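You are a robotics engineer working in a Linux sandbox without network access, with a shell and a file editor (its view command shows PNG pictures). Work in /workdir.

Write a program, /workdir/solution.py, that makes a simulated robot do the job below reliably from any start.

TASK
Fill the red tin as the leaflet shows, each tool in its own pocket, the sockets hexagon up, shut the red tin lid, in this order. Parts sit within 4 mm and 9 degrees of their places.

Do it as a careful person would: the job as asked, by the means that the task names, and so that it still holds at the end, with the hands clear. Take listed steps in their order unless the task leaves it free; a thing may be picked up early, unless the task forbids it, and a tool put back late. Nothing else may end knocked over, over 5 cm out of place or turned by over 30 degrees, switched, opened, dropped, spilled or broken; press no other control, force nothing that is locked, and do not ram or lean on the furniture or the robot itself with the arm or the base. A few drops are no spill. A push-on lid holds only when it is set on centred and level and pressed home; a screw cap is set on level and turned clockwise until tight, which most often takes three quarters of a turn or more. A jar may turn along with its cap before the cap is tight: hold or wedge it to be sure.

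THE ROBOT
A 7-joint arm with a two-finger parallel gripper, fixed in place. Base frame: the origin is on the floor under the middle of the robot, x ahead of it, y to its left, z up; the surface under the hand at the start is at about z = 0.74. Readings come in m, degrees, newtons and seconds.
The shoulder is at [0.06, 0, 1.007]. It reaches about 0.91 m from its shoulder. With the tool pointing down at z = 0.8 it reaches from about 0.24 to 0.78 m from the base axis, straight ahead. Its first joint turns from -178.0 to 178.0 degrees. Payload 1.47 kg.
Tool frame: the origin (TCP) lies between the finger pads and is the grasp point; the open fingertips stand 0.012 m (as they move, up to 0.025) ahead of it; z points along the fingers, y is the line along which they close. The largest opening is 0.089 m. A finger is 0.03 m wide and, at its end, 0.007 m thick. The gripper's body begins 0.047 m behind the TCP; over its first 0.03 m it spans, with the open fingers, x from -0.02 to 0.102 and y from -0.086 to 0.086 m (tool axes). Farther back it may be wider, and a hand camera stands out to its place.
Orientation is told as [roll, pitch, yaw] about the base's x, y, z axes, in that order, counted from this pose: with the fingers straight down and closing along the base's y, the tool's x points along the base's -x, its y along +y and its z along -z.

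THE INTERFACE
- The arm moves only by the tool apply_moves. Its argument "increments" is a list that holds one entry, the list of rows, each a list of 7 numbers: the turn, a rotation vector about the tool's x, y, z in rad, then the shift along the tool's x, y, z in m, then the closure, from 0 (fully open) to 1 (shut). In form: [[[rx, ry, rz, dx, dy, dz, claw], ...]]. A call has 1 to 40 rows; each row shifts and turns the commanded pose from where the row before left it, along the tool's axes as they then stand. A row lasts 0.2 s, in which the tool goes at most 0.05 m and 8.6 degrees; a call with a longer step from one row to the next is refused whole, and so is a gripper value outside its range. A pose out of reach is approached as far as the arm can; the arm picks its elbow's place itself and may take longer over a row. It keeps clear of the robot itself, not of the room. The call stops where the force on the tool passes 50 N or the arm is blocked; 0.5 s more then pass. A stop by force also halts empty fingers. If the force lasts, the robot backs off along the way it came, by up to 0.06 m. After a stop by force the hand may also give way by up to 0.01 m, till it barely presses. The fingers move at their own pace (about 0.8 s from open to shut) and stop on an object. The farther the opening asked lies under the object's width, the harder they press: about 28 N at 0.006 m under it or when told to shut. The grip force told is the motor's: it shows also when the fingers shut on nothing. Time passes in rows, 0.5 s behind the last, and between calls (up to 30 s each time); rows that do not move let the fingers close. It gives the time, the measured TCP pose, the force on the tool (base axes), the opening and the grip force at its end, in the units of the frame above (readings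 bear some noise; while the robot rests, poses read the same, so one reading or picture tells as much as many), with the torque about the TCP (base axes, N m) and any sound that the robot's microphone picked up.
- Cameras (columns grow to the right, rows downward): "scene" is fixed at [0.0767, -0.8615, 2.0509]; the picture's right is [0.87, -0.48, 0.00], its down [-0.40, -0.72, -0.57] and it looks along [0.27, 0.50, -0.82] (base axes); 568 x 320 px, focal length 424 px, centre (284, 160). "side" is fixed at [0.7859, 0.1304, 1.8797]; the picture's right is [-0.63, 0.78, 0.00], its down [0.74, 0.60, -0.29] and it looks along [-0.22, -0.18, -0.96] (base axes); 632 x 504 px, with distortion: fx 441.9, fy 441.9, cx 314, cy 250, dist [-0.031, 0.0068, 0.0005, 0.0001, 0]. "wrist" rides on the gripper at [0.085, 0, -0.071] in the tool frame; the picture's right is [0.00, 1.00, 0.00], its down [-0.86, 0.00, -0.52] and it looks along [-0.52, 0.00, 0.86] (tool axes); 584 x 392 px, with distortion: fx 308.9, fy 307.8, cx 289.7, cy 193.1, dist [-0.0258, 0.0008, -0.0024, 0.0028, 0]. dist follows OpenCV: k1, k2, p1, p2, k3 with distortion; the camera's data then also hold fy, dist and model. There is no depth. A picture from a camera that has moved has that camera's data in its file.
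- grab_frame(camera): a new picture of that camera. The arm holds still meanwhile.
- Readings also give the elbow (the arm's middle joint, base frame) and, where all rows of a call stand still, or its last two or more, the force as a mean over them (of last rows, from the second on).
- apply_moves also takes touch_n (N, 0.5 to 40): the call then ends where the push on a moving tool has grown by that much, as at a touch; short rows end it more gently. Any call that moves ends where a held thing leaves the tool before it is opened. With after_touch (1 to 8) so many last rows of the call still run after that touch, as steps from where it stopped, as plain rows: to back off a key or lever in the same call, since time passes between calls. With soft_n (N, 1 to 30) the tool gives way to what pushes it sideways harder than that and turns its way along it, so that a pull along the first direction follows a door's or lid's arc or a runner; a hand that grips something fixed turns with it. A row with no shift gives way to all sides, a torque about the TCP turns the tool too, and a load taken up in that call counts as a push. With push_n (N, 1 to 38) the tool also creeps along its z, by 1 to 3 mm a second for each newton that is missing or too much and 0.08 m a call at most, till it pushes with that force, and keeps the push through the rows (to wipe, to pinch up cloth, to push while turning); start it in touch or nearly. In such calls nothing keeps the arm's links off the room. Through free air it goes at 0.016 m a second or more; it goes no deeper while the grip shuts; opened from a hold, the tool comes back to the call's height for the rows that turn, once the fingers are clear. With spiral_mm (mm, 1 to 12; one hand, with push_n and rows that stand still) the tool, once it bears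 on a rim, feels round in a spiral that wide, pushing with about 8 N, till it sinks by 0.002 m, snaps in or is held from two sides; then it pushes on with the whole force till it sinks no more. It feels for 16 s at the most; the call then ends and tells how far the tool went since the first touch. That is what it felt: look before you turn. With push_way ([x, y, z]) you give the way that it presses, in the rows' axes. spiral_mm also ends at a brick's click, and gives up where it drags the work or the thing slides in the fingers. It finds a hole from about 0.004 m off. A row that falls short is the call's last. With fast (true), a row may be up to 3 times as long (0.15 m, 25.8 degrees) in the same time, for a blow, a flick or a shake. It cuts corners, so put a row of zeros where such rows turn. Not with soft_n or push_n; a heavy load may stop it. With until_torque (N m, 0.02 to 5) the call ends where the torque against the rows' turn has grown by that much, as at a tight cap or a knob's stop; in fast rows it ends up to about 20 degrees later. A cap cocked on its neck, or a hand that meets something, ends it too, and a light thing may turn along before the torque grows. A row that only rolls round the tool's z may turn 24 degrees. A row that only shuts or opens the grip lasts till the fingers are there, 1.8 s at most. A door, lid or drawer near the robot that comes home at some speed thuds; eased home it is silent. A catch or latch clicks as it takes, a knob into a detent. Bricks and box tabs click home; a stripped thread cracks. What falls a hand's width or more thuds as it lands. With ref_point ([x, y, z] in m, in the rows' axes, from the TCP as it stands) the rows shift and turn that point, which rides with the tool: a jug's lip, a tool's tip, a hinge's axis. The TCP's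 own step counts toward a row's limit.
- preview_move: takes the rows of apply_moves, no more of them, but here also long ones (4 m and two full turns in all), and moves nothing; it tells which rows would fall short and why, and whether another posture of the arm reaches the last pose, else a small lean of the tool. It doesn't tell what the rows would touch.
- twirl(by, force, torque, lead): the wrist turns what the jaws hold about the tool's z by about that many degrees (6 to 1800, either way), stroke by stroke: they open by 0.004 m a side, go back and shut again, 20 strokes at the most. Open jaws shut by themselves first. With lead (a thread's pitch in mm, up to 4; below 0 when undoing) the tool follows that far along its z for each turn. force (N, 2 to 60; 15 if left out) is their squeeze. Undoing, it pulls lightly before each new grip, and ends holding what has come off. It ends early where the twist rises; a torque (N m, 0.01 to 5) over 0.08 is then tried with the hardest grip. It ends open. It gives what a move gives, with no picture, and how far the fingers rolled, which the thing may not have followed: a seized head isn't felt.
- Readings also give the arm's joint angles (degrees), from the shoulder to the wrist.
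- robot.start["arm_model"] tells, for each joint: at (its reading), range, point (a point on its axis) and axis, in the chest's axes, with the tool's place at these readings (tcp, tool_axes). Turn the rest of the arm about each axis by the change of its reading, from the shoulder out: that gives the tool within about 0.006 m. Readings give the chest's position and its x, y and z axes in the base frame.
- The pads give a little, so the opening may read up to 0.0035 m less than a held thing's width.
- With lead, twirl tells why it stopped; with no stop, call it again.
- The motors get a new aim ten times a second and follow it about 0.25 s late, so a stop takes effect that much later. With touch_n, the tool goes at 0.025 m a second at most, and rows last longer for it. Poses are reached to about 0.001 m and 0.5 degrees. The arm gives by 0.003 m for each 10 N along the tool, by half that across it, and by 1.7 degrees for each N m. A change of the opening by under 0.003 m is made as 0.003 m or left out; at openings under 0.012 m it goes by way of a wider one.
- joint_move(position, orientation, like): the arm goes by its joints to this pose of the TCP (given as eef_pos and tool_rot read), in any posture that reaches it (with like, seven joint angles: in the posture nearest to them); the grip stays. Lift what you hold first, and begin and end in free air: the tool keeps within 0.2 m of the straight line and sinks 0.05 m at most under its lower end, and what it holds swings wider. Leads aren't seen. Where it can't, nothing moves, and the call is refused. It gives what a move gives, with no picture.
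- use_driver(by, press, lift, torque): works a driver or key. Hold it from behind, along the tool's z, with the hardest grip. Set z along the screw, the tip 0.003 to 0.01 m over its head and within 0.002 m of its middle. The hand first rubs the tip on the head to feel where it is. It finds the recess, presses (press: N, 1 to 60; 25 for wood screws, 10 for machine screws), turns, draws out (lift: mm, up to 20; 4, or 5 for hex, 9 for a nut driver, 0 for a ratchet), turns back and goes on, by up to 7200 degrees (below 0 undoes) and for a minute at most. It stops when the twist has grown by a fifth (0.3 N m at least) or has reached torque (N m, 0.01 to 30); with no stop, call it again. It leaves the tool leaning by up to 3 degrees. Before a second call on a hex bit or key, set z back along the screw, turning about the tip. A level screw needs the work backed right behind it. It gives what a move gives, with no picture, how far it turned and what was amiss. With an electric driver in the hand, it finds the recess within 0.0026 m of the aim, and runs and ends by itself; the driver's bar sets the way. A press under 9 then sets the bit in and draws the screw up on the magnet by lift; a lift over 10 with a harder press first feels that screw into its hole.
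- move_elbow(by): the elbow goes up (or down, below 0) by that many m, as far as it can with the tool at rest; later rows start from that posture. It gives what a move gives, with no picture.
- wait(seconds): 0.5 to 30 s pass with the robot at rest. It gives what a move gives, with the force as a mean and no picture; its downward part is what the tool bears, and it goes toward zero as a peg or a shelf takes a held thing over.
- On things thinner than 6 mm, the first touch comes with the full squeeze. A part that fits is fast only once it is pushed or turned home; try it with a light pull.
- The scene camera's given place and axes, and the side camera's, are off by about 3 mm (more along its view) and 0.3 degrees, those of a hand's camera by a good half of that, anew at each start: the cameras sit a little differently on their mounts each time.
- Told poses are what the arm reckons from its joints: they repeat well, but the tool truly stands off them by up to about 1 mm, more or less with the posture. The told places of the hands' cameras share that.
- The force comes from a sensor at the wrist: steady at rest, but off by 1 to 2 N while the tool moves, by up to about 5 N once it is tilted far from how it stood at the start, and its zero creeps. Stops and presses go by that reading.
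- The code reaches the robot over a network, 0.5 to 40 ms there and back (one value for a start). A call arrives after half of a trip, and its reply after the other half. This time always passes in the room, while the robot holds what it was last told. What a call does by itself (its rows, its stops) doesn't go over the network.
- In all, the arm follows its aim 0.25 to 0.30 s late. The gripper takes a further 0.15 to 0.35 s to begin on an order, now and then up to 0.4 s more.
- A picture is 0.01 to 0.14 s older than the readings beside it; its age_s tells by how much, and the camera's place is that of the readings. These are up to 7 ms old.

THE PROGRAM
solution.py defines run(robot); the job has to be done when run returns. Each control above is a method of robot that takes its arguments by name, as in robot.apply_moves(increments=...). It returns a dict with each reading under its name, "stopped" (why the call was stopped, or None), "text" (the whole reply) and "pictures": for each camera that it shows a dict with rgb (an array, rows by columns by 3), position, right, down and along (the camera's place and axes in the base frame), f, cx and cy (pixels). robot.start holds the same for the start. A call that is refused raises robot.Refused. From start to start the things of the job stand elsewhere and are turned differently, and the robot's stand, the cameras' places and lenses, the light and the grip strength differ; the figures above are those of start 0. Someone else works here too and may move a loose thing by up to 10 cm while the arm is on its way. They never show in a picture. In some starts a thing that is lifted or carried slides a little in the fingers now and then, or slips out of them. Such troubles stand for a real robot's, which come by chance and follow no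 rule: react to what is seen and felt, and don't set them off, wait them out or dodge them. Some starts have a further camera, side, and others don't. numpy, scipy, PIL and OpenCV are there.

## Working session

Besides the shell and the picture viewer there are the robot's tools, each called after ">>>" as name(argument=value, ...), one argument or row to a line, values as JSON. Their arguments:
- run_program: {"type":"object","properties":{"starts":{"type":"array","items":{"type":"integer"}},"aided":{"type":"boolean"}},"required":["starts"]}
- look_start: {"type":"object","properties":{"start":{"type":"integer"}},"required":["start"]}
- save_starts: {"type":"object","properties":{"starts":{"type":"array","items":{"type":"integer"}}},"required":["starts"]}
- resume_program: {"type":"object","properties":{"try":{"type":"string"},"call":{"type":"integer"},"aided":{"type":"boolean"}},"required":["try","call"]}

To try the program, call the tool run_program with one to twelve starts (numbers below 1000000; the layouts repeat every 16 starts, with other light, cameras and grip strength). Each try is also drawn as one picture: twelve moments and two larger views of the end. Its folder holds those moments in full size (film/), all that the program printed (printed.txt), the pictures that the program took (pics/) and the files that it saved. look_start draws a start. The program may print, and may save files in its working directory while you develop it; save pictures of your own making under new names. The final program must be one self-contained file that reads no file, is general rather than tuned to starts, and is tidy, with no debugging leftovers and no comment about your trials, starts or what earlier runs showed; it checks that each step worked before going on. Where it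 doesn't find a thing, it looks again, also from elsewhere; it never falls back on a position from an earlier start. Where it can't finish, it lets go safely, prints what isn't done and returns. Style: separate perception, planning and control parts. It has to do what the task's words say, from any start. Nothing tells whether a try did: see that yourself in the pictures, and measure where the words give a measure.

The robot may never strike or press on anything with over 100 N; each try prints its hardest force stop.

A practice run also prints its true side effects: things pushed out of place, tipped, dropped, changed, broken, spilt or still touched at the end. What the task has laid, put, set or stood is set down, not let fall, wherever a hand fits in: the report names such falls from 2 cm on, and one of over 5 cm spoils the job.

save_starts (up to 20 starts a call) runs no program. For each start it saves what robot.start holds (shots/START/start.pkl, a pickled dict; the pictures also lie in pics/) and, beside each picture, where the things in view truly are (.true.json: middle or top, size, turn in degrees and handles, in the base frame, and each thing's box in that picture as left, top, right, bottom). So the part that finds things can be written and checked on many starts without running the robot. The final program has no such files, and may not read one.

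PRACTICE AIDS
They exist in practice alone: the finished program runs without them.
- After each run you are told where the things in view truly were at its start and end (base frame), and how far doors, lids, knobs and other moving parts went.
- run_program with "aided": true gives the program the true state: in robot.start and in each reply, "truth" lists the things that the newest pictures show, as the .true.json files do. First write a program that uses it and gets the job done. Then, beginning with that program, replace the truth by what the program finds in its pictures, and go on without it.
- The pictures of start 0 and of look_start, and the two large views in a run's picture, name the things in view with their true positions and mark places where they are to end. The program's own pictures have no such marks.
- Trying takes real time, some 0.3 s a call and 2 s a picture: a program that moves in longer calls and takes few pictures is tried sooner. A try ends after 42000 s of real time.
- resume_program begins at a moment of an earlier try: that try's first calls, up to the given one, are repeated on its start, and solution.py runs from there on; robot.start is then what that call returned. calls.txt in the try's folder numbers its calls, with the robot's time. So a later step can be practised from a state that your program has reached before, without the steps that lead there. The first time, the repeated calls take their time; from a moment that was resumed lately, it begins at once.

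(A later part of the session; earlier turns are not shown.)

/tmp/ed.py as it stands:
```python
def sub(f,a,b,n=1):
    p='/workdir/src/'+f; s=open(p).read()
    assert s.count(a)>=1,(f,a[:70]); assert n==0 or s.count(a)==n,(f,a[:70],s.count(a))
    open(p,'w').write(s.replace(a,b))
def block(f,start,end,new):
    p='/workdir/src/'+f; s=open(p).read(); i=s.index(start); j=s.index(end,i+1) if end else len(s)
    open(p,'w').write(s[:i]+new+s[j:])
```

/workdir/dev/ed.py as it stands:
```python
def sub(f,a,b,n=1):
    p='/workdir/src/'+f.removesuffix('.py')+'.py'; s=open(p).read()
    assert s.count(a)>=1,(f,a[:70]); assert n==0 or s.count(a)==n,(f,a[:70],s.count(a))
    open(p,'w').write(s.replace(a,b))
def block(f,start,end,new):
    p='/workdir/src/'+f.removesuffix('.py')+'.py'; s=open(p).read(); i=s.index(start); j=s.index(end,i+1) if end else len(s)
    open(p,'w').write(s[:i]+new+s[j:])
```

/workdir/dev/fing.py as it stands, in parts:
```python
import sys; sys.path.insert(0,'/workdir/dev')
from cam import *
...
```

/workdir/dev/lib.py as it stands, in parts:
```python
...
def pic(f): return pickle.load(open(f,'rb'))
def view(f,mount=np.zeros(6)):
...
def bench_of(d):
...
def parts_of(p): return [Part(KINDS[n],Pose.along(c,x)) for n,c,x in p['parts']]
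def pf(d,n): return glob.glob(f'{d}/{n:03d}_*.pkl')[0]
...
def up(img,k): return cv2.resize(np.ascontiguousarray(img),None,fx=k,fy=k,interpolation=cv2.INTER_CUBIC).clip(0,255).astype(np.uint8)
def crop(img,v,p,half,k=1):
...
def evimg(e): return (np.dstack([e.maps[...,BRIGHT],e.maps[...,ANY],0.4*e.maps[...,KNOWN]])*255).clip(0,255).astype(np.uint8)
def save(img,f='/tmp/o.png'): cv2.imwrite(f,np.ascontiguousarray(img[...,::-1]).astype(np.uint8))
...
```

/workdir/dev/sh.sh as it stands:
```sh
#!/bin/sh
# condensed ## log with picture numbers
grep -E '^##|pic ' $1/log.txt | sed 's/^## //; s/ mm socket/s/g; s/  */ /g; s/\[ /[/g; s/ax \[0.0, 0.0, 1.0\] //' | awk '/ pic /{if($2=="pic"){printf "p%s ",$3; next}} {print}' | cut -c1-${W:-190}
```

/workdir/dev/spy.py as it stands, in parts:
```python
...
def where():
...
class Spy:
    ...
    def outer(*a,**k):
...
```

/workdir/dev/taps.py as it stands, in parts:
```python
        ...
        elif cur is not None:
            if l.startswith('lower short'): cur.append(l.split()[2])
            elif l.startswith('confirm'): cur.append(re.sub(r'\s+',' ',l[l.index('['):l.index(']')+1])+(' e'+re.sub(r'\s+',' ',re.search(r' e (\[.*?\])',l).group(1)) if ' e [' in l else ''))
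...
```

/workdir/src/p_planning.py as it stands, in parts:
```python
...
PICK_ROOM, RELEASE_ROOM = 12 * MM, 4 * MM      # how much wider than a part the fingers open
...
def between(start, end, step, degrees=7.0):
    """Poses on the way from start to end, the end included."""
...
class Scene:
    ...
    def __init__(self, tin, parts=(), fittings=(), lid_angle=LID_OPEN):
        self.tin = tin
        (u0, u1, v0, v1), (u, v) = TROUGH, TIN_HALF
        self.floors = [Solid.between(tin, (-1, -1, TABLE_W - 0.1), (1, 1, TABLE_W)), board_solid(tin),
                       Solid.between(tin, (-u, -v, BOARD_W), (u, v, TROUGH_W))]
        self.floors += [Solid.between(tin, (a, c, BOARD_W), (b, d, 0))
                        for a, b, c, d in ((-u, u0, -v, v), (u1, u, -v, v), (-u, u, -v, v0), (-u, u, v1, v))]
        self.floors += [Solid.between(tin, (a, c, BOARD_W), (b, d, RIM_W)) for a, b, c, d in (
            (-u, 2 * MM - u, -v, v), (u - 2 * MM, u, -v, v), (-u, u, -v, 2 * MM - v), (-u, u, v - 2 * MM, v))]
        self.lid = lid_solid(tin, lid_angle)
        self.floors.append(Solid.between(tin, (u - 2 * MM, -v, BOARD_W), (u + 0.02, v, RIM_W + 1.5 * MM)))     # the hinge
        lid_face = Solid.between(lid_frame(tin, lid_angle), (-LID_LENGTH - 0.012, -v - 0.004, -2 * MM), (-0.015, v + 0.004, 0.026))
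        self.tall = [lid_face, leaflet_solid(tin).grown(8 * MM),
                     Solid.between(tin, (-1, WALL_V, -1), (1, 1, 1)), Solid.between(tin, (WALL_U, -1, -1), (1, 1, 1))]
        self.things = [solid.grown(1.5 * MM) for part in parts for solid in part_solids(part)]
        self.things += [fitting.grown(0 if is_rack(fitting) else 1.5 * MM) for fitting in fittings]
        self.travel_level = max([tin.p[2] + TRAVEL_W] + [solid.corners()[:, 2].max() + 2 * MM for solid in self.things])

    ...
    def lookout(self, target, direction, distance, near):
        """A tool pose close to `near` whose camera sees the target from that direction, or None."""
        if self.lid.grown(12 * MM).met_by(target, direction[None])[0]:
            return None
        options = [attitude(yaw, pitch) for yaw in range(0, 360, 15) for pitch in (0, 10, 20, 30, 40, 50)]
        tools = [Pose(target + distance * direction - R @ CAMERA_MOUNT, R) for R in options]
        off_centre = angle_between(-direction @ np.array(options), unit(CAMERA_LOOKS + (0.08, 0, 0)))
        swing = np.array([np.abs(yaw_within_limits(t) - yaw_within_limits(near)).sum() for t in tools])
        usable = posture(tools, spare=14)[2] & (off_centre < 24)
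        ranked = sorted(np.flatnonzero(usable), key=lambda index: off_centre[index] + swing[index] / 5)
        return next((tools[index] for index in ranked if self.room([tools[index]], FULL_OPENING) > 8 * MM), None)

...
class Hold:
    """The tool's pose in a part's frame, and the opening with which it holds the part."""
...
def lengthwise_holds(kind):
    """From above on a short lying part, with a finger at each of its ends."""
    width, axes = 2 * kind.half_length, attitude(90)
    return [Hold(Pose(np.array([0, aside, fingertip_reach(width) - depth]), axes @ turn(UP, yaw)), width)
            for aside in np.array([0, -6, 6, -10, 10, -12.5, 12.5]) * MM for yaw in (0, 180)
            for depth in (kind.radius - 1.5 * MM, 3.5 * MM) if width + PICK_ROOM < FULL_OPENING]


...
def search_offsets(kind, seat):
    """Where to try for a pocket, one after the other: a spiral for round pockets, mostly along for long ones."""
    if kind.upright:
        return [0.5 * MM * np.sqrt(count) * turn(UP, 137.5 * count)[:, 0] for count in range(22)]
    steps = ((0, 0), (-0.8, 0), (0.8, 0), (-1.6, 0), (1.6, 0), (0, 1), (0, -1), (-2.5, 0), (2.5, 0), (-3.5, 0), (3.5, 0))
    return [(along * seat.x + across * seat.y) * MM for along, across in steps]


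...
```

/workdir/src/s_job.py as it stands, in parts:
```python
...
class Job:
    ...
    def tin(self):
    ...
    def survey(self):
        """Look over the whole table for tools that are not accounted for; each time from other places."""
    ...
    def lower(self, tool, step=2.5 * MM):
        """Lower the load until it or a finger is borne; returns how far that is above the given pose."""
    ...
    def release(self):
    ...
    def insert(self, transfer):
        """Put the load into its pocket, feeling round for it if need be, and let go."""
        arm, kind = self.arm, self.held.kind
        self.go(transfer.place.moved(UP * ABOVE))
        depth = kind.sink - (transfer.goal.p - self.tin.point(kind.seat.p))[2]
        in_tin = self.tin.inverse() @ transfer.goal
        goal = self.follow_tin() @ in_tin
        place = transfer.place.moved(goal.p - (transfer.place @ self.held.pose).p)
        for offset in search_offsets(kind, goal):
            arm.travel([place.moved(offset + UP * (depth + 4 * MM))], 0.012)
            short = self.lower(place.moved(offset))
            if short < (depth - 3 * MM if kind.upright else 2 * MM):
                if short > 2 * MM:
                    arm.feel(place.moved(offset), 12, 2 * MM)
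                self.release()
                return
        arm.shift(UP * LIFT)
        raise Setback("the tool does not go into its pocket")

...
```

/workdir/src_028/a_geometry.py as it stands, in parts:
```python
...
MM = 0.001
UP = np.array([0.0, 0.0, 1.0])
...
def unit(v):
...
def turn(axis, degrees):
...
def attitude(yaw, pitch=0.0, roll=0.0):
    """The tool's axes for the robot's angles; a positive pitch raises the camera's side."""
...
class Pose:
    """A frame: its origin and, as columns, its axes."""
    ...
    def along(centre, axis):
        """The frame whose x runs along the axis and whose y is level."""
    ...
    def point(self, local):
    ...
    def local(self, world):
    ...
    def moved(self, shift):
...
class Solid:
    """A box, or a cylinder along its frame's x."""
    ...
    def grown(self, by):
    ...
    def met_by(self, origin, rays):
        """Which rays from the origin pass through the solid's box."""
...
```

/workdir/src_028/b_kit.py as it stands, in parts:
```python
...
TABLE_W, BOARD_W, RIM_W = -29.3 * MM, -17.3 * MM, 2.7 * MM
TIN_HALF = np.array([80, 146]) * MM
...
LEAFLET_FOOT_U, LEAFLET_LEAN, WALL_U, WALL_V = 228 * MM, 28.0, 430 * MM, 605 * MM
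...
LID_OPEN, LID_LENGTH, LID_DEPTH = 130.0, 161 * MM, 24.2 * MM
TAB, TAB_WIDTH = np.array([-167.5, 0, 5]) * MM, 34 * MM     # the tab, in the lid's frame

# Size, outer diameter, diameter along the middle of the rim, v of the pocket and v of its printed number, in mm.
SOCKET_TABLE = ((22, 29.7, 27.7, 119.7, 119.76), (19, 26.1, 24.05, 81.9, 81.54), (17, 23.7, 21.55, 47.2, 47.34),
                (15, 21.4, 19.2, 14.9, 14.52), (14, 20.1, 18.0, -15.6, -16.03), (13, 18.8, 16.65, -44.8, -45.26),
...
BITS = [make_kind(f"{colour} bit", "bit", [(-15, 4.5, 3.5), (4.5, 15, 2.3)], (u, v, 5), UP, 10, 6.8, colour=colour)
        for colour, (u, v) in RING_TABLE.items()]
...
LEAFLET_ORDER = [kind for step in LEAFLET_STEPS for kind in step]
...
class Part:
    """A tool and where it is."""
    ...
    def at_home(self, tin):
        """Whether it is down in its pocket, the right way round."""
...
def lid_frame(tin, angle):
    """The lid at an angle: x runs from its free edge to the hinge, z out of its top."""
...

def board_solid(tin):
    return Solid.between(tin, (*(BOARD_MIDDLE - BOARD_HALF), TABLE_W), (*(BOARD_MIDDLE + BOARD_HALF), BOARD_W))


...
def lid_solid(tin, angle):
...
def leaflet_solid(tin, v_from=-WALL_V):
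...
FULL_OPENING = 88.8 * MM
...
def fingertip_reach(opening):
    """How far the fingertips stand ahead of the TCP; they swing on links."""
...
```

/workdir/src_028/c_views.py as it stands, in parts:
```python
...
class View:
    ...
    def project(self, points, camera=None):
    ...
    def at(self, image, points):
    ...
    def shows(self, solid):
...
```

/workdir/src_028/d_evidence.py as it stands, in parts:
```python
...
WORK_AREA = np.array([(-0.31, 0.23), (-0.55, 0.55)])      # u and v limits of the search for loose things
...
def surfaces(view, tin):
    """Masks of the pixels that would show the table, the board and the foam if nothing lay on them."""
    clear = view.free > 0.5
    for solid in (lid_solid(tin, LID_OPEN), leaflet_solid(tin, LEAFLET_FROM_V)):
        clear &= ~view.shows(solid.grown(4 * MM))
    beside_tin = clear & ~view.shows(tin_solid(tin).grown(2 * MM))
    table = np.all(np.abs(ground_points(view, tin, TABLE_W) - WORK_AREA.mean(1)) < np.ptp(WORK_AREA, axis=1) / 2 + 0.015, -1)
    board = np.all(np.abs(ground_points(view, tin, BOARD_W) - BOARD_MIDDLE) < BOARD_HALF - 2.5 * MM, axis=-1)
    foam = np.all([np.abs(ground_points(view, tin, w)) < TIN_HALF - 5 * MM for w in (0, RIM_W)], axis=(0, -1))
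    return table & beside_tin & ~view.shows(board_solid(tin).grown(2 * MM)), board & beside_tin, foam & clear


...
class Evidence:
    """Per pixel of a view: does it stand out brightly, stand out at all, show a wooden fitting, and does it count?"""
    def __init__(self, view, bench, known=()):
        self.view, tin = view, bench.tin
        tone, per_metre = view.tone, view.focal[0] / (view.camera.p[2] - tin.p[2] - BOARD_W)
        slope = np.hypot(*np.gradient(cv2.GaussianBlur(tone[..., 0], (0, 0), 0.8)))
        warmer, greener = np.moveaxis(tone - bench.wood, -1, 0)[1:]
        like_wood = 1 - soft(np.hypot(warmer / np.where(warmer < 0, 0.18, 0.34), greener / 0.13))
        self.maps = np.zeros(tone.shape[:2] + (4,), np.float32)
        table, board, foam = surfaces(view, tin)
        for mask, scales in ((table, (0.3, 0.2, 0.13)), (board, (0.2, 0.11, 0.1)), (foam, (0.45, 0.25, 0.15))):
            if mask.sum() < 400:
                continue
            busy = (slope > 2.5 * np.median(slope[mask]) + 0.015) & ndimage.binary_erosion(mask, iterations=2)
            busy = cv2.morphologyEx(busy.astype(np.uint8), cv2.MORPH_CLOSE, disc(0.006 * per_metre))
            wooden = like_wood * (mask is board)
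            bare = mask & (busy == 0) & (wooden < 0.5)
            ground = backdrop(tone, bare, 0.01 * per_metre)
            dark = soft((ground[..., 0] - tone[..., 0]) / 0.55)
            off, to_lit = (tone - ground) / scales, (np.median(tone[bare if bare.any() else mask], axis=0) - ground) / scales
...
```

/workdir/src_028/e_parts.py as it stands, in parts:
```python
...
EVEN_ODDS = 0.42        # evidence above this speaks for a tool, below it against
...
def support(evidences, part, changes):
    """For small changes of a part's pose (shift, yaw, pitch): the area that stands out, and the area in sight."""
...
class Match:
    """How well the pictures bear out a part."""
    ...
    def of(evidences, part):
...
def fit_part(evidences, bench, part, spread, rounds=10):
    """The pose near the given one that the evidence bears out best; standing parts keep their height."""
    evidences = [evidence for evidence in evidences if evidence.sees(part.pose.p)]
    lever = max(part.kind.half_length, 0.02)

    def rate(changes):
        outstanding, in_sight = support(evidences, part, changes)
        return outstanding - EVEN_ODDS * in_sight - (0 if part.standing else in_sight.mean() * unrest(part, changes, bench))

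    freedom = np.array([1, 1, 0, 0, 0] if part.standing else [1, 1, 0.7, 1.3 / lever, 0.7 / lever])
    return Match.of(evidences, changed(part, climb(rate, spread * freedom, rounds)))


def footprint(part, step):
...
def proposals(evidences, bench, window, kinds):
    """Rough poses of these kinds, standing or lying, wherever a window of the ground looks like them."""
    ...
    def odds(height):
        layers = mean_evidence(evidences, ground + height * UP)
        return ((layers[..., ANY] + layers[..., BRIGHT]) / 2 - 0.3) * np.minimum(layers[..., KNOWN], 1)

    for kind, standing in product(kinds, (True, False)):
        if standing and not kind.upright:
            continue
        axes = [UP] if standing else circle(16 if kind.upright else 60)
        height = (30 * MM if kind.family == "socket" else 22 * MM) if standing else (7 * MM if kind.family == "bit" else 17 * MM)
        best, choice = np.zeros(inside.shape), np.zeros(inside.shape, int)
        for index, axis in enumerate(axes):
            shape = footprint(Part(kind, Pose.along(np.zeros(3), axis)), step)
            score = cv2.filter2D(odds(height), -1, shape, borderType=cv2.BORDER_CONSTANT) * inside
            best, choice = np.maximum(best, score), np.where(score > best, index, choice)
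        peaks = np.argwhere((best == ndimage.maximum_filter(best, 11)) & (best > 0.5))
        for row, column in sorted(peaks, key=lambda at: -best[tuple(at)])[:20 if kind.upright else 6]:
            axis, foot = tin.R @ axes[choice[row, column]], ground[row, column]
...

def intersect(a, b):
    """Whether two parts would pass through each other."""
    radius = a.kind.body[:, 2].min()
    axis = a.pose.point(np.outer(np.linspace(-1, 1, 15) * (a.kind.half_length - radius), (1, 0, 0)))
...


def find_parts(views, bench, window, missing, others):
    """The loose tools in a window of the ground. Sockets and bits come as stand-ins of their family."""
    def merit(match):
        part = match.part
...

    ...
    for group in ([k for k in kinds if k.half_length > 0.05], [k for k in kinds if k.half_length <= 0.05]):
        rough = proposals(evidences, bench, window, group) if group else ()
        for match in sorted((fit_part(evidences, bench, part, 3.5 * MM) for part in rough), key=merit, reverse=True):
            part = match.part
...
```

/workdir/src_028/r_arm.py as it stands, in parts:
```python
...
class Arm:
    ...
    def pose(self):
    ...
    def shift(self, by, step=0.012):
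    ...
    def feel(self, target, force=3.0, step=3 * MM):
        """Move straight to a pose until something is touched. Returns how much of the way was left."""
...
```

```bash
cd /workdir; cat > dev/t_152.py <<'E'
from lib import *
d='runs/029_start152'; m,b=bench_of(d)
rows=[]
for n0 in (147,164):
    V=[view(pf(d,n0+i),m) for i in range(3)]; parts=parts_of(pic(pf(d,n0)))
    place=b.tin.point((30*MM,219.6*MM,-2.3*MM)); me=min(parts,key=lambda q:np.linalg.norm((q.pose.p-place)[:2])); others=[q for q in parts if q is not me]
    E=[Evidence(v,b,others) for v in V]
    part=Part(BITS[0],Pose.along(place,UP))
    mt=fit_part(E,b,part,2*MM); print(mt.score,mt.quality,mt.views,b.tin.local(mt.part.pose.p)*1e3,[round(Match.of([e],mt.part).quality,2) for e in E])
    print('props',[(p.kind.name,(b.tin.local(p.pose.p)*1e3).round(),p.standing) for p in proposals(E,b,b.tin.local(place)[:2,None]+(-.016,.016),[BITS[0]])])
    rows.append(np.hstack([crop(up(v.rgb,3),v,place,35,3) for v in V]+[crop(up(evimg(e),3),e.view,place,35,3) for e in E]))
save(np.vstack(rows))
E
python3 dev/t_152.py
```

```text
28.33392162579839 0.6234743294871642 8.378999492303187 [ 29.98 219.58  -2.3 ] [np.float64(0.62), np.float64(0.61), np.float64(0.64)]
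props [('red bit', array([ 31., 217., -14.]), np.False_), ('red bit', array([ 31., 217., -14.]), np.False_)]
23.862713735554117 0.5910570084773584 8.394098489745645 [ 30.06 219.4   -2.3 ] [np.float64(0.53), np.float64(0.62), np.float64(0.62)]
props []
```

View /tmp/o.png

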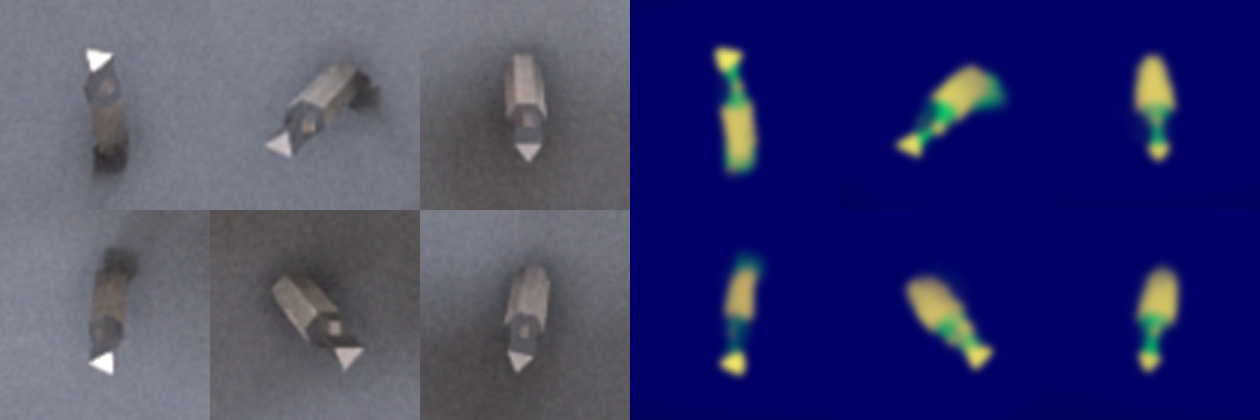

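```bash
cd /workdir; awk '/pic 117/{f=1} f{print} /pic 120/{exit}' runs/029_start153/log.txt | cut -c1-210; cat > dev/t_153.py <<'E'
from lib import *
d='runs/029_start153'; m,b=bench_of(d)
P=np.array([0.653,-0.035,0.776]); print(b.tin.local(P)*1e3, lid_frame(b.tin,130).local(P)*1e3)
ims=[]
for n in range(118,430):
    try: v=view(pf(d,n),m)
    except IndexError: continue
    x,y=v.project(P); dist=np.linalg.norm(v.camera.p-P)
    if 60<x<520 and 60<y<330 and v.at(v.free,P[None])[0]>.5 and dist<0.26 and not lid_solid(b.tin,130).grown(-0.012).met_by(P,unit(v.camera.p-P)[None])[0]:
        ims.append((dist,n,crop(up(v.rgb,2),v,P,75,2)))
ims.sort(key=lambda t:t[0]); ims=ims[::max(len(ims)//8,1)][:8]; print([(n,round(dd,2)) for dd,n,_ in ims])
save(np.vstack([np.hstack([i for _,_,i in ims[:4]]),np.hstack([i for _,_,i in ims[4:8]])]))
E
python3 dev/t_153.py
```

```text
327 pic 117 17mmsocke_checkseat
## in_its_seat checkseat 17 mm socket [57.9 47.2  3. ] ax [0.0, 0.0, 1.0] 
## plan_step SEAT 15 mm socket pick [-75.   0.   0.] place [-90.   0.   0.] w 21.5 o 33.5 goal [57.9 14.9  3. ] 
328 apply 1  t 659.1 [0.6022, -0.0717, 0.8551] [-0.2, -0.3, -120.1] F [0.2, 0.0, 0.0] w 0.0884 0.1 [-3, 22, -5, 107, 2, 51, -69]  
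329 apply 1  t 660.9 [0.6022, -0.0717, 0.855] [-0.2, -0.3, -120.1] F [0.1, 0.1, 0.1] w 0.0337 0.1 [-3, 22, -5, 107, 2, 51, -69]  
330 apply 11  t 663.7 [0.6261, 0.0402, 0.8289] [-0.4, -0.1, -75.1] F [-0.1, 0.3, 0.3] w 0.0337 0.0 [0, 28, 4, 103, -3, 50, -99]  
331 pic 118 15mmsocke_pickup
## confirm 15 mm socket [ 70.9 170.8  -2.3] ax [0.0, 0.0, 1.0] 18.9/0.1 
332 apply 8 {'touch_n': 3.0} t 665.9 [0.6253, 0.0396, 0.7976] [-0.4, -0.1, -75.1] F [0.0, 0.0, 0.2] w 0.0337 0.1 [0, 31, 4, 104, -3, 46, -99]  
333 apply 1  t 667.1 [0.6252, 0.0396, 0.7977] [-0.5, -0.1, -75.1] F [0.0, -0.2, 0.5] w 0.0215 21.5 [0, 31, 4, 104, -3, 46, -99]  
334 apply 5  t 668.7 [0.6259, 0.0404, 0.828] [-0.4, -0.1, -75.1] F [-0.1, 0.4, -0.3] w 0.0215 22.1 [0, 28, 5, 103, -3, 50, -99]  
335 apply 11  t 670.5 [0.6146, -0.1045, 0.8475] [-0.3, -0.1, -88.9] F [0.3, 0.8, 0.2] w 0.0 17.9 [-10, 26, 0, 103, 0, 52, -102] stopped in row 7: the held thing left the tool; the commanded pose is  {'stopped i
## SETBACK 15mmsocke the arm fell short of its way (stopped in row 7: the held thing left the tool; the commanded pose is now the measured one) call 335 pic 118 ['travel', 'go', 'insert', 'carry_out']
336 apply 1  t 671.3 [0.6146, -0.105, 0.8475] [-0.3, -0.2, -88.9] F [0.2, 0.5, 0.0] w 0.0 17.7 [-10, 26, 0, 103, 0, 52, -102]  
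337 apply 1  t 672.1 [0.6145, -0.105, 0.8475] [-0.3, -0.2, -88.9] F [0.1, 0.4, 0.0] w 0.0 17.8 [-10, 26, 0, 103, 0, 52, -102]  
338 apply 1  t 673.9 [0.6145, -0.1049, 0.8475] [-0.3, -0.2, -88.9] F [0.2, 0.5, 0.0] w 0.0888 0.0 [-10, 26, 0, 103, 0, 52, -102]  
339 apply 18  t 678.1 [0.5421, -0.176, 0.8145] [-0.2, 49.7, -135.1] F [0.0, -0.4, -0.1] w 0.0888 0.0 [-44, 23, 8, 123, 68, 51, -135]  
340 pic 119 15mmsocke_checkseat
341 apply 12  t 681.1 [0.6022, -0.104, 0.8557] [0.2, 0.2, -120.2] F [0.0, 0.2, 0.1] w 0.0888 0.0 [-8, 22, -3, 107, 2, 51, -72]  
342 pic 120 15mmsocke_checkseat
[97.67 96.03  7.06] [-14.06  96.03   9.97]
[(167, np.float64(0.17)), (314, np.float64(0.18)), (322, np.float64(0.18)), (324, np.float64(0.18)), (263, np.float64(0.19)), (136, np.float64(0.2)), (118, np.float64(0.21)), (365, np.float64(0.22))]
```

View /tmp/o.png

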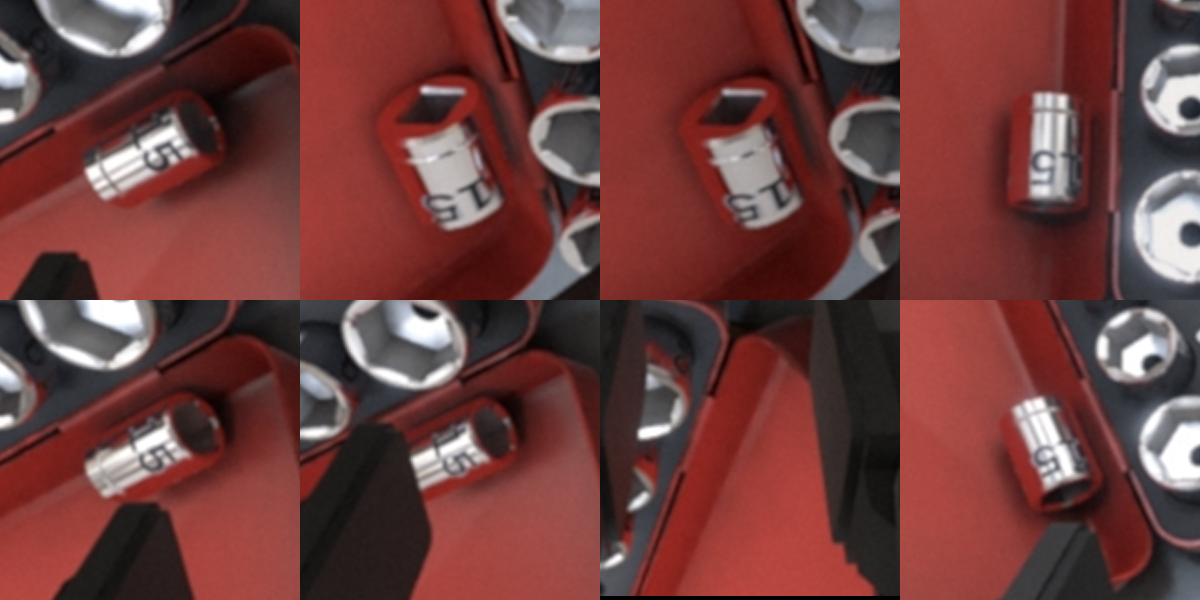

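```bash
cd /workdir; cat dev/scenario.py; python3 dev/taps.py 'large ratchet' 029; W=130 dev/sh.sh runs/029_start153 | grep -A40 'SEAT large' | grep -v '^lower' | head -16; W=130 dev/sh.sh runs/029_start159 | grep -A60 'SEAT large' | grep -v '^lower' | head -22
```

```text
# ---- development: lay bits in awkward places on purpose, then let the job fetch them
PIC_LIMIT=420
SCEN={-232:[(114,200,270,1),(14,5,90,0),(-20,10,90,0),(112,300,180,1)],
      -132:[(-52,5,90,0),(14,112,90,0),(115,205,270,0),(160,260,270,1)],
      -82:[(-20,105,90,0),(14,112,90,0),(112,260,180,0),(60,366,180,1)],
      -182:[(-52,110,90,0),(14,-33,90,0),(115,200,270,1),(-20,105,90,0)]}
def fill(s):
    s.survey(); arm=s.arm
    for kind,(u,v,yaw,force) in zip(BITS[3:]+BITS[:3],SCEN[min(SCEN,key=lambda y:abs(y-s.tin.p[1]*1e3))]):
        SPY[0].kind=kind.name.replace(' ','')[:9]
        with suppress(Setback):
            sighting=s.choose(kind); t=plan_step(s.scene(sighting),HOME,Part(kind,sighting.part.pose))
            if not s.pick_up(sighting,t): continue
            for y,pitch in product((yaw,yaw+180),(58,50,42)):
                R=s.tin.R@attitude(y,pitch); c=s.tin.point((u*MM,v*MM,floor_level((u*MM,v*MM))+.016))
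                tool=Pose(c-R@s.held.pose.p,R)
                if s.scene().route(arm.aim,tool.moved(UP*.03),[arm.opening],s.held) and posture([tool])[2][0]: break
            s.go(tool.moved(UP*.03)); arm.feel(tool.moved(-UP*.012),TOUCH,2*MM); arm.shift(UP*.001); s.release()
            say('SCENARIO',kind.name,u,v)
        if s.held is not None: s.let_go()
        real=globals()['plan_step']; first=[force]
        def once(sc,st,p,*a):
            if first[0] and not p.standing: first[0]=0; return None
            return real(sc,st,p,*a)
        globals()['plan_step']=once
        s.put_away(kind); globals()['plan_step']=real
        if kind not in s.seated: break
Job.fill=fill
029_start152 [178 6 0] place [90 6 0] [ 51.6 -179.5 -10.3] R[ 0.1 0.3 -0 ] -2.7
029_start153 [180 -0 0] place [90 0 0] [ 25.1 -199.7 -5.4] R[ 0.5 0.6 -1.2] 7.6 6.4 2.8 8.3 4.7 7.6 5.8 10.1 4.1 8.2 4.7 SB -0.9
029_start153 [90 -1 0] place [90 0 0] [-149.8 -19.5 -22.4] R[ 0.2 0.5 -0.9] 3.6 6.8 3.9 7.0 7.9 4.1 6.7 9.6 4.8 8.5 5.1 SB -0.3
029_start153 [90 -1 0] place [90 0 0] [-149 -20.2 -22.3] R[ 0.3 0.3 -0.8] 1.4
029_start154 [180 -0 0] place [90 0 0] [ 25.3 -199.4 -5.5] R[ 0.2 0.4 -0.5] 0.0
029_start155 [180 -0 0] place [90 0 0] [ 25.4 -199.6 -5 ] R[-0.1 0.2 -0.5] 0.8
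029_start156 [180 -0 0] place [90 0 0] [ 24.9 -200 -5.4] R[-0 0.4 -0.6] 2.7 7.3 4.8 7.2 3.9 0.3
029_start157 [180 -0 0] place [90 0 0] [ 25.7 -199 -5 ] R[-0 0.7 -0.8] 7.8 8.1 4.8 8.1 5.6 1.4
029_start158 [180 -0 0] place [90 -0 0] [ 25.2 -199.4 -5.2] R[ 0.4 0.3 -0.6] 0.5
029_start159 [-180 0 0] place [90 -0 0] [ 25.7 -199.3 -4.6] R[-0.1 0.3 -1.1] 7.4 8.3 2.2 8.1 5.9 7.5 6.6 11.9 8.7 11.2 7.6 SB 1.7
029_start159 [-90 1 -0] place [-90 0 0] [-149.5 -59.2 -22.4] SB
029_start159 [-89 1 -0] place [-90 0 0] [-147 -51.2 -22.5] R[0.3 0 0.2] 0.0
plan_step SEAT large ratchet pick [180. -0. 0.] place [90. 0. 0.] w 15.0 o 27.0 goal [14.1 43.4 -1. ] 
p313 confirm large ratchet [25.1 -199.7 -5.4] ax [1.0, -0.0, -0.0] 
p314 relocate_tin [0.5 0.6 -1.2] 
SETBACK largeratc the tool does not go into its pocket call 930 pic 314 ['insert', 'carry_out', 'put_away', '_put2']
p315 p316 in_its_seat NOTSEATED checkseat large ratchet [14.1 43.4 -1. ] ax [0.0, -1.0, 0.0] 
p317 p318 p319 p320 study 4 views large ratchet [-149.8 -19.5 -22.4] ax [-0.0, -1.0, -0.01] 
plan_step SEAT large ratchet pick [90. -1. 0.] place [90. 0. 0.] w 15.0 o 27.0 goal [14.1 43.4 -1. ] 
p321 confirm large ratchet [-149.8 -19.5 -22.4] ax [-0.0, -1.0, -0.01] 
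p322 relocate_tin [0.2 0.5 -0.9] 
SETBACK largeratc the tool does not go into its pocket call 983 pic 322 ['insert', 'carry_out', 'put_away', '_put2']
p323 p324 in_its_seat NOTSEATED checkseat large ratchet [14.1 43.4 -1. ] ax [0.0, -1.0, 0.0] 
p325 p326 p327 p328 study 4 views large ratchet [-149. -20.2 -22.3] ax [0.01, -1.0, -0.01] 
plan_step SEAT large ratchet pick [90. -1. 0.] place [90. 0. 0.] w 15.0 o 27.0 goal [14.1 43.4 -1. ] 
p329 confirm large ratchet [-149. -20.2 -22.3] ax [0.01, -1.0, -0.01] 
p330 relocate_tin [0.3 0.3 -0.8] 
p331 p332 in_its_seat checkseat large ratchet [14.1 43.4 -1. ] ax [0.0, -1.0, 0.0] 
plan_step SEAT large ratchet pick [-180. 0. 0.] place [90. -0. 0.] w 15.0 o 27.0 goal [14.1 43.4 -1. ] 
p169 confirm large ratchet [25.7 -199.3 -4.6] ax [1.0, 0.0, 0.0] 
p170 relocate_tin [-0.1 0.3 -1.1] 
SETBACK largeratc the tool does not go into its pocket call 657 pic 170 ['insert', 'carry_out', 'put_away', '_put2']
p171 p172 in_its_seat NOTSEATED checkseat large ratchet [14.1 43.4 -1. ] ax [-0.0, -1.0, 0.0] 
p173 p174 p175 p176 study 4 views large ratchet [-149.5 -59.2 -22.4] ax [-0.01, -1.0, -0.01] 
plan_step SEAT large ratchet pick [-90. 1. -0.] place [-90. 0. 0.] w 15.0 o 27.0 goal [14.1 43.4 -1. ] 
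p177 confirm large ratchet [-149.5 -59.2 -22.4] ax [-0.01, -1.0, -0.01] 
SETBACK largeratc the arm fell short of its way (stopped in row 4: the held thing left the tool; the commanded pose is now the mea
p178 p179 p180 p181 p182 p183 p184 p185 p186 p187 p188 p189 p190 p191 survey 4 loose, 4 missing, rough: large rat[-147 -51]; long 
p192 p193 p194 p195 study 4 views large ratchet [-147. -51.2 -22.5] ax [0.01, -1.0, -0.01] 
plan_step SEAT large ratchet pick [-89. 1. -0.] place [-90. 0. 0.] w 15.0 o 27.0 goal [14.1 43.4 -1. ] 
p196 confirm large ratchet [-147. -51.2 -22.5] ax [0.01, -1.0, -0.01] 
p197 relocate_tin [0.3 0. 0.2] 
p198 p199 in_its_seat checkseat large ratchet [14.1 43.4 -1. ] ax [-0.0, -1.0, 0.0] 
p200 p201 p202 p203 study 4 views small ratchet [14.7 -252. -5.4] ax [1.0, 0.0, 0.0] 
plan_step SEAT small ratchet pick [-180. 0. 0.] place [-90. -0. 0.] w 12.0 o 24.0 goal [-20. 63.6 -1. ] 
p204 confirm small ratchet [14.7 -252. -5.4] ax [1.0, 0.0, 0.0] 
p205 relocate_tin [0.1 -0. -0.1] 
p206 p207 in_its_seat checkseat small ratchet [-20. 63.6 -1. ] ax [0.0, 1.0, 0.0] 
p208 p209 p210 p211 study 4 views long extension [12.1 -294.5 -5.3] ax [-1.0, -0.0, -0.01] 
plan_step SEAT long extension pick [-180. 1. -0.] place [90. 0. 0.] w 11.2 o 23.2 goal [-51.9 59.8 -0.3] 
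```

```bash
cd /workdir; python3 dev/taps.py 'large ratchet' 024 027 028 | cut -c1-150 | awk '{$2="";$3="";$4="";$5="";$6="";$7="";$8="";print}' | sed 's/  */ /g' | cut -c1-110; W=150 dev/sh.sh runs/029_start159 | grep -B3 -A34 'SEAT 22' | sed 's/lower short//' | tr '\n' ' ' | cut -c1-1500; echo; awk '/pic 103/{f=1} f{print; n++} n>8{exit}' runs/029_start159/log.txt | cut -c1-150
```

```text
024_start128 [ 25 -199.7 -4.7] SB
024_start128 [ 26.1 -199.4 -5.2] R[ 0.3 0.6 -0.6] 0.4
024_start129 [ 25.2 -199.9 -5.1] R[ 0.1 0.7 -0.6] 0.9
024_start130 [ 25.7 -199.7 -5.1] R[-0.1 0.6 -0.5] 10.5 8.9 6.2 5.9 8.1 6.2 5.8 7.8 10.4 10.6 9.6 6.4 SB 1.0
024_start130 [-149.5 40.3 -22.3] R[ 0.4 -0.2 0.5] 3.8 1.9 7.0 5.0 5.6 1.9 4.7 4.4 5.3 8.4 8.1 3.1 SB 0.1
024_start130 [-150.2 39.5 -22.3] R[ 0.6 -0.2 0.4] 0.1
024_start131 [ 24.7 -200 -4.8] R[-0.2 0 -0.7] 1.3
024_start132 [ 25.5 -199.7 -5.5] R[ 0.3 0.1 -0.6] 3.4 2.2 7.1 2.6 7.2 0.4
024_start133 [ 24.9 -199.6 -5 ] R[ 0.3 0.4 -0.7] 1.0
024_start134 [ 25.3 -199.1 -4.9] R[ 0.3 0.2 -0.6] 1.1
024_start135 [ 24.7 -199.8 -4.7] R[ 0.1 0.8 -1.1] 3.8 3.8 7.4 7.5 7.4 5.2 4.2 4.1 7.6 4.2 8.5 3.5 SB 0.5
024_start135 [-150 -61.1 -22.2] R[ 0.6 0.8 -0 ] 0.1
027_start136 [ 51.6 -179.3 -10.5] R[ 0.1 0.3 -0.3] 3.2 2.7 -2.3
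027_start137 [ 25 -199.7 -5.2] R[ 0.1 0.3 -0.4] 0.5
027_start138 [ 25.4 -199.8 -5.2] R[ 0 0.7 -1.2] 3.5 6.1 4.6 8.1 1.9
027_start140 [ 25.6 -199.5 -5.1] R[ 0.1 0.9 -0.5] 1.5
027_start141 [ 25.2 -199.7 -5.5] R[ 0.1 0.4 -0.5] -0.3
027_start142 [ 24.8 -199.6 -5.4] R[ 0.6 0.4 -0.5] 0.1
027_start143 [ 25.1 -199.7 -5.7] SB
027_start143 [ 25.4 -198 -5.1] R[ 0.6 0.2 -0.5] 0.7
028_start144 [ 25.5 -199.4 -5.4] R[ 0.2 0.6 -0.5] 0.2
028_start145 [ 25 -199.6 -5.3] R[ 0.4 0 -0.6] 0.3
028_start146 [ 25.6 -199.5 -5.6] R[ 0.2 1 -1.4] 1.5
028_start147 [ 25.5 -199.7 -5.6] R[-1.3 -2.3 -0.6] 0.0
028_start148 [ 25.3 -199.7 -5.4] R[ 0.3 0.5 -1 ] 6.3 10.2 2.9 10.5 2.1 6.6 5.9 9.2 4.8 8.4 4.0 SB -1.3
028_start148 [-149.3 40.9 -22.3] R[ 0.3 0.1 -0.1] 0.5
028_start149 [ 25.3 -199.6 -5.7] R[ 0 0.2 -0.5] 4.5 4.9 -0.5
028_start150 [ 25.7 -199.4 -5.3] R[-0 0.8 -0.9] 7.3 6.7 1.1
028_start151 [ 24.6 -199.7 -5.4] R[ 0 0.5 -0.2] -0.0
p82 p83 p84 p85 p86 p87 p88 p89 p90 p91 p92 p93 p94 p95 survey 21 loose, 19 missing, rough: 11 mm soc[-155 269]; 11 mm soc[62 -56]; red bit[104 150] ( p96 p97 p98 study 3 views NOTHING at [61.6 -56.1 3. ]  p99 p100 p101 study 3 views 13s [-155.2 268.2 -14.3] 16.7/0.1 16.5/0.1 16.5/0.1  plan_step SEAT 22s pick [150. 12. 0.] place [180. 12. 0.] w 29.8 o 41.8 goal [57.9 119.7 3. ]  p102 confirm 22s [189.5 347.8 -2.3] 26.9/1.2  p103 relocate_tin [0.1 0.2 -0.3]   11.3   10.9   11.3   10.7   11.4   10.4   11.0   10.9   10.6   11.1   11.3   10.9   11.4   10.3   10.7   11.1   10.5   10.9   10.5   10.9   10.9   9.6  SETBACK 22mmsocke the tool does not go into its pocket call 305 pic 103 ['insert', 'carry_out', 'put_away', '_put2']  1.3  p104 p105 in_its_seat NOTSEATED checkseat 22s [57.9 119.7 3. ]  p106 p107 p108 study 3 views 22s [-14.5 200.8 -2.3] 27.2/0.2 27.4/0.1 27.2/0.2  plan_step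 SEAT 22s pick [90. 0. 0.] place [90. 0. 0.] w 29.8 o 41.8 goal [57.9 119.7 3. ]  p109 confirm 22s [-14.7 200.3 -2.3] 27.3/0.1  p110 relocate_tin [0.3 0.3 -0.3]   0.1  p111 p112 in_its_seat checkseat 22s [57.9 119.7 3. ]  plan_step SEAT 19s pick [150. 0. 0.] place [90. 0. 0.] w 26.2 o 38.2 goal [57.9 81.9 3. ]  p113 confirm 19s [-92. 174.9 -2.3] 24.0/0.3  p114 relocate_tin [-0.1 0.3 0.1]   -0.7  p115 p116 in_its_seat checkseat 19s [57.9 81.9 3. ]  plan_step SEAT 17s pick [150. 0. 0.] place [90. 0. 0.] w 23.8 o 35.8 goal [57.9 47.2 3. ]  p117 confirm 17s [-117.1 132.8 -14.3] 21.3/0.7  p118 relocate_tin 

260 pic 103 22mmsocke_insert
## relocate_tin [ 0.1  0.2 -0.3] 
261 apply 3  t 545.5 [0.608, 0.0383, 0.8209] [-0.2, 11.6, 179.6] F [0.1, 0.6, -1.1] w 0.03 27.5 [-34, 26, 40, 119, -32, 32, 27]  
262 apply 9 {'touch_n': 3.0} t 546.8 [0.6089, 0.0388, 0.8165] [-0.2, 11.6, 179.6] F [-0.1, 0.4, -0.3] w 0.03 27.4 [-34, 26, 39, 119, -32, 32, 27] stop
## lower short 11.3 
263 apply 3  t 548.0 [0.6079, 0.0376, 0.8212] [0.1, 12.2, 179.6] F [0.2, 0.6, -1.3] w 0.03 27.6 [-34, 26, 39, 120, -32, 31, 27]  
264 apply 9 {'touch_n': 3.0} t 549.4 [0.6098, 0.0378, 0.8161] [0.1, 12.2, 179.6] F [0.1, 0.8, -0.3] w 0.03 27.8 [-33, 26, 38, 120, -33, 31, 28] stoppe
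## lower short 10.9 
265 apply 3  t 550.6 [0.6082, 0.0373, 0.8209] [0.1, 12.2, -179.9] F [0.1, 0.5, -1.2] w 0.03 27.6 [-34, 26, 39, 120, -32, 31, 27]  
```

```bash
cd /workdir; cat > /tmp/e.py <<'E'
import sys; sys.path.insert(0,'/workdir/dev')
from ed import *
# kit
sub('b_kit','''# the tab, in the lid's frame
''','''# the tab, in the lid's frame
GROOVE = np.array([-3.4, 0, 20.7]) * MM                     # the lid's inner corner along the hinge, where things come to rest
GROOVE_WIDTH = 60 * MM                                      # how much of the lid's inside counts to it
''')
sub('b_kit','''def board_solid(tin):''','''def in_groove(tin, point):
    x, y, z = lid_frame(tin, LID_OPEN).local(point)
    return -GROOVE_WIDTH < x < 0 and abs(y) < TIN_HALF[1] and 0 < z < LID_DEPTH


def board_solid(tin):''')
# evidence
sub('d_evidence','''    """Masks of the pixels that would show the table, the board and the foam if nothing lay on them."""
    clear = view.free > 0.5
''','''    """Masks of the pixels that would show the table, the board, the foam and the lid's groove if nothing lay there."""
    clear, lid, inner = view.free > 0.5, lid_frame(tin, LID_OPEN), TIN_HALF[1] - 5 * MM
    mouth = Solid.between(lid, (-GROOVE_WIDTH, -inner, 0), (-5 * MM, inner, 0.1 * MM))
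    groove = clear & view.shows(mouth) & (lid.local(view.camera.p)[2] < 0)
''')
sub('d_evidence','board & beside_tin, foam & clear\n','board & beside_tin, foam & clear, groove\n')
sub('d_evidence','''        table, board, foam = surfaces(view, tin)
        for mask, scales in ((table, (0.3, 0.2, 0.13)), (board, (0.2, 0.11, 0.1)), (foam, (0.45, 0.25, 0.15))):
''','''        table, board, foam, groove = surfaces(view, tin)
        for mask, scales in ((table, (0.3, 0.2, 0.13)), (board, (0.2, 0.11, 0.1)),
                             (foam, (0.45, 0.25, 0.15)), (groove, (0.9, 0.6, 0.3))):
''')
# parts
sub('e_parts','''    """The pose near the given one that the evidence bears out best; standing parts keep their height."""''',
'''    """The pose near the given one that the evidence bears out best; a part that stands or lies in the groove only slides."""''')
sub('e_parts','''0.7 / lever])
    return Match''','''0.7 / lever])
    if in_groove(bench.tin, part.pose.p):
        freedom = np.r_[np.abs(bench.tin.y), 0, 0]
    return Match''')
sub('e_parts','''(30 * MM if kind.family == "socket" else 22 * MM) if standing''','''(30 * MM if kind.family == "socket" else 17 * MM) if standing''')
sub('e_parts','''def intersect(a, b):''','''def groove_proposals(evidences, tin, window, kinds):
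    """Rough poses of sockets that rest against both sides of the open lid's groove, within a window of the ground."""
    lid = lid_frame(tin, LID_OPEN)
    places = np.arange(max(window[1, 0], -TIN_HALF[1]), min(window[1, 1], TIN_HALF[1]), 2 * MM)
    for kind, axis in product((kind for kind in kinds if kind.family == "socket"), np.eye(3)):
        centre = lid.point(GROOVE - np.where(axis, kind.half_length, kind.radius) * (1, 0, 1))
        if len(places) and window[0, 0] < tin.local(centre)[0] < window[0, 1]:
            pose = Pose.along(centre, lid.R @ axis)
            outstanding, in_sight = support(evidences, Part(kind, pose), np.outer(places, np.r_[tin.y, 0, 0]))
            yield Part(kind, pose.moved(places[np.argmax(outstanding - EVEN_ODDS * in_sight)] * tin.y))


def intersect(a, b):''')
sub('e_parts','''        rough = proposals(evidences, bench, window, group) if group else ()
''','''        rough = [*proposals(evidences, bench, window, group), *groove_proposals(evidences, bench.tin, window, group)] if group else ()
''')
# planning
sub('p_planning','''        self.lid = lid_solid(tin, lid_angle)
        self.floors.append(Solid.between(tin, (u - 2 * MM, -v, BOARD_W), (u + 0.02, v, RIM_W + 1.5 * MM)))     # the hinge
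        lid_face = Solid.between(lid_frame(tin, lid_angle), (-LID_LENGTH - 0.012, -v - 0.004, -2 * MM), (-0.015, v + 0.004, 0.026))
        self.tall = [lid_face, leaflet_solid(tin).grown(8 * MM),
                     Solid.between(tin, (-1, WALL_V, -1), (1, 1, 1)), Solid.between(tin, (WALL_U, -1, -1), (1, 1, 1))]
''','''        self.lid, lid, side = lid_solid(tin, lid_angle), lid_frame(tin, lid_angle), v + 4 * MM
        self.floors += [Solid.between(tin, (u - 2 * MM, -v, BOARD_W), (u + 4 * MM, v, RIM_W + 1.5 * MM)),      # the hinge
                        Solid.between(lid, (GROOVE[0], -v, 0), (0, v, LID_DEPTH))]
        self.tall = [Solid.between(lid, (x0, y0, z0), (x1, y1, LID_DEPTH + 2 * MM)) for x0, x1, y0, y1, z0 in (
            (-LID_LENGTH - 12 * MM, -GROOVE_WIDTH, -side, side, -2 * MM), (-GROOVE_WIDTH, 0, -side, side, GROOVE[2]),
            (-GROOVE_WIDTH, -15 * MM, -side, 3 * MM - v, -2 * MM), (-GROOVE_WIDTH, -15 * MM, v - 3 * MM, side, -2 * MM))]
        self.tall += [leaflet_solid(tin).grown(8 * MM),
                      Solid.between(tin, (-1, WALL_V, -1), (1, 1, 1)), Solid.between(tin, (WALL_U, -1, -1), (1, 1, 1))]
''')
sub('p_planning','''        if self.lid.grown(12 * MM).met_by(target, direction[None])[0]:''','''        if not in_groove(self.tin, target) and self.lid.grown(12 * MM).met_by(target, direction[None])[0]:''')
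sub('p_planning','''    width, axes = 2 * kind.half_length, attitude(90)
    return [Hold(Pose(np.array([0, aside, fingertip_reach(width) - depth]), axes @ turn(UP, yaw)), width)
            for aside in np.array([0, -6, 6, -10, 10, -12.5, 12.5]) * MM for yaw in (0, 180)
            for depth in (kind.radius - 1.5 * MM, 3.5 * MM) if width + PICK_ROOM < FULL_OPENING]
''','''    width, axes = 2 * kind.half_length, attitude(90)
    return [Hold(Pose(np.array([0, aside, fingertip_reach(width) - depth]), axes @ turn(UP, yaw)), width)
            for depth in (kind.radius - 1.5 * MM, 3.5 * MM, 0, -3 * MM) if depth > 4 * MM - kind.radius
            for aside in np.array([0, -6, 6, -10, 10, -12.5, 12.5]) * MM for yaw in (0, 180) if width + PICK_ROOM < FULL_OPENING]
''')
sub('p_planning','''    steps = ((0, 0), (-0.8, 0), (0.8, 0), (-1.6, 0), (1.6, 0), (0, 1), (0, -1), (-2.5, 0), (2.5, 0), (-3.5, 0), (3.5, 0))
''','''    steps = [*product((0, 0.8, -0.8), (0, 0.8, -0.8)), *product((1.6, -1.6, 2.5, -2.5, 3.5, -3.5), [0])]
''')
# job
sub('s_job','''            if short < (depth - 3 * MM if kind.upright else 2 * MM):
                if short > 2 * MM:
                    arm.feel(place.moved(offset), 12, 2 * MM)
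                self.release()
''','''            entered = short < depth - 3 * MM
            if entered and short > 2 * MM:
                arm.feel(place.moved(offset), 12, 2 * MM)       # a firmer push centres it
                if not kind.upright:                            # a long tool may be in with one end only
                    arm.shift(UP * 4 * MM)
                    entered = self.lower(place.moved(offset)) < 2 * MM
            if entered:
                self.release()
''')
E
python3 /tmp/e.py; grep -n "lengthwise_holds" src/*.py | cut -c1-150; cat > dev/t_153.py <<'E'
from lib import *
d='runs/029_start153'; m,b=bench_of(d)
P=np.array([0.653,-0.035,0.776])
names=sorted(glob.glob(d+'/*survey.pkl')); print([n.split('/')[-1][:3] for n in names][::14])
for k in (2,3,7):
    fs=names[14*k:14*k+14]; V=[view(f,m) for f in fs]; parts=parts_of(pic(fs[0])); t=time.time()
    missing=[k for k in LEAFLET_ORDER if not any(q.kind is k and q.at_home(b.tin) for q in parts)]
    for x in find_parts(V,b,WORK_AREA,missing,parts):
        if abs(b.tin.local(x.part.pose.p)[0]-.08)<.04 and abs(b.tin.local(x.part.pose.p)[1])<.15: print(fs[0][-25:],x.part.kind.name,b.tin.local(x.part.pose.p)*1e3,x.part.pose.x,round(x.score),round(x.quality,2),round(x.views,1))
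rows=[]
for n in (167,314,136,263):
    v=view(pf(d,n),m); e=Evidence(v,b,parts_of(pic(pf(d,n)))); rows.append(np.vstack([crop(v.rgb,v,P,150),crop(evimg(e),v,P,150)]))
save(np.hstack(rows))
E
python3 dev/t_153.py; python3 dev/t_152.py | cut -c1-200
```

```text
src/p_planning.py:233:def lengthwise_holds(kind):
src/p_planning.py:337:                (part, lengthwise_holds(kind), lying, 45)]
src/p_planning.py:343:                (part, leaning_holds(kind), lying, 50), (part, lengthwise_holds(kind), lying, 45)]
src/p_planning.py:356:    holds = side_holds(kind, [kind.grip_at])[:2] + lengthwise_holds(kind)[::3]
['007', '082', '121', '184', '201', '230', '368', '382', '396', '410']
/121_15mmsocke_survey.pkl 22 mm socket [92.5  96.09 -2.3 ] [0. 0. 1.] 274 0.7 1.4
/121_15mmsocke_survey.pkl 11 mm socket [85.07 42.26 -2.3 ] [0. 0. 1.] 54 0.78 0.7
/121_15mmsocke_survey.pkl 11 mm socket [82.5   4.26  3.  ] [0. 0. 1.] 49 0.75 0.7
/184_15mmsocke_survey.pkl 22 mm socket [87.   96.98 -2.3 ] [0. 0. 1.] 146 0.77 0.6
/184_15mmsocke_survey.pkl 11 mm socket [ 61.28 -55.81   3.  ] [0. 0. 1.] 65 0.74 0.9
/382_15mmsocke_survey.pkl 22 mm socket [91.   97.61 -2.3 ] [0. 0. 1.] 173 0.76 0.7
28.33392162579839 0.6234743294871642 8.378999492303187 [ 29.98 219.58  -2.3 ] [np.float64(0.62), np.float64(0.61), np.float64(0.64)]
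props [('red bit', array([ 29., 221.,  -2.]), np.True_), ('red bit', array([ 31., 217., -14.]), np.False_), ('red bit', array([ 31., 217., -14.]), np.False_)]
23.862713735554117 0.5910570084773584 8.394098489745645 [ 30.06 219.4   -2.3 ] [np.float64(0.53), np.float64(0.62), np.float64(0.62)]
props [('red bit', array([ 29., 219.,  -2.]), np.True_)]
```

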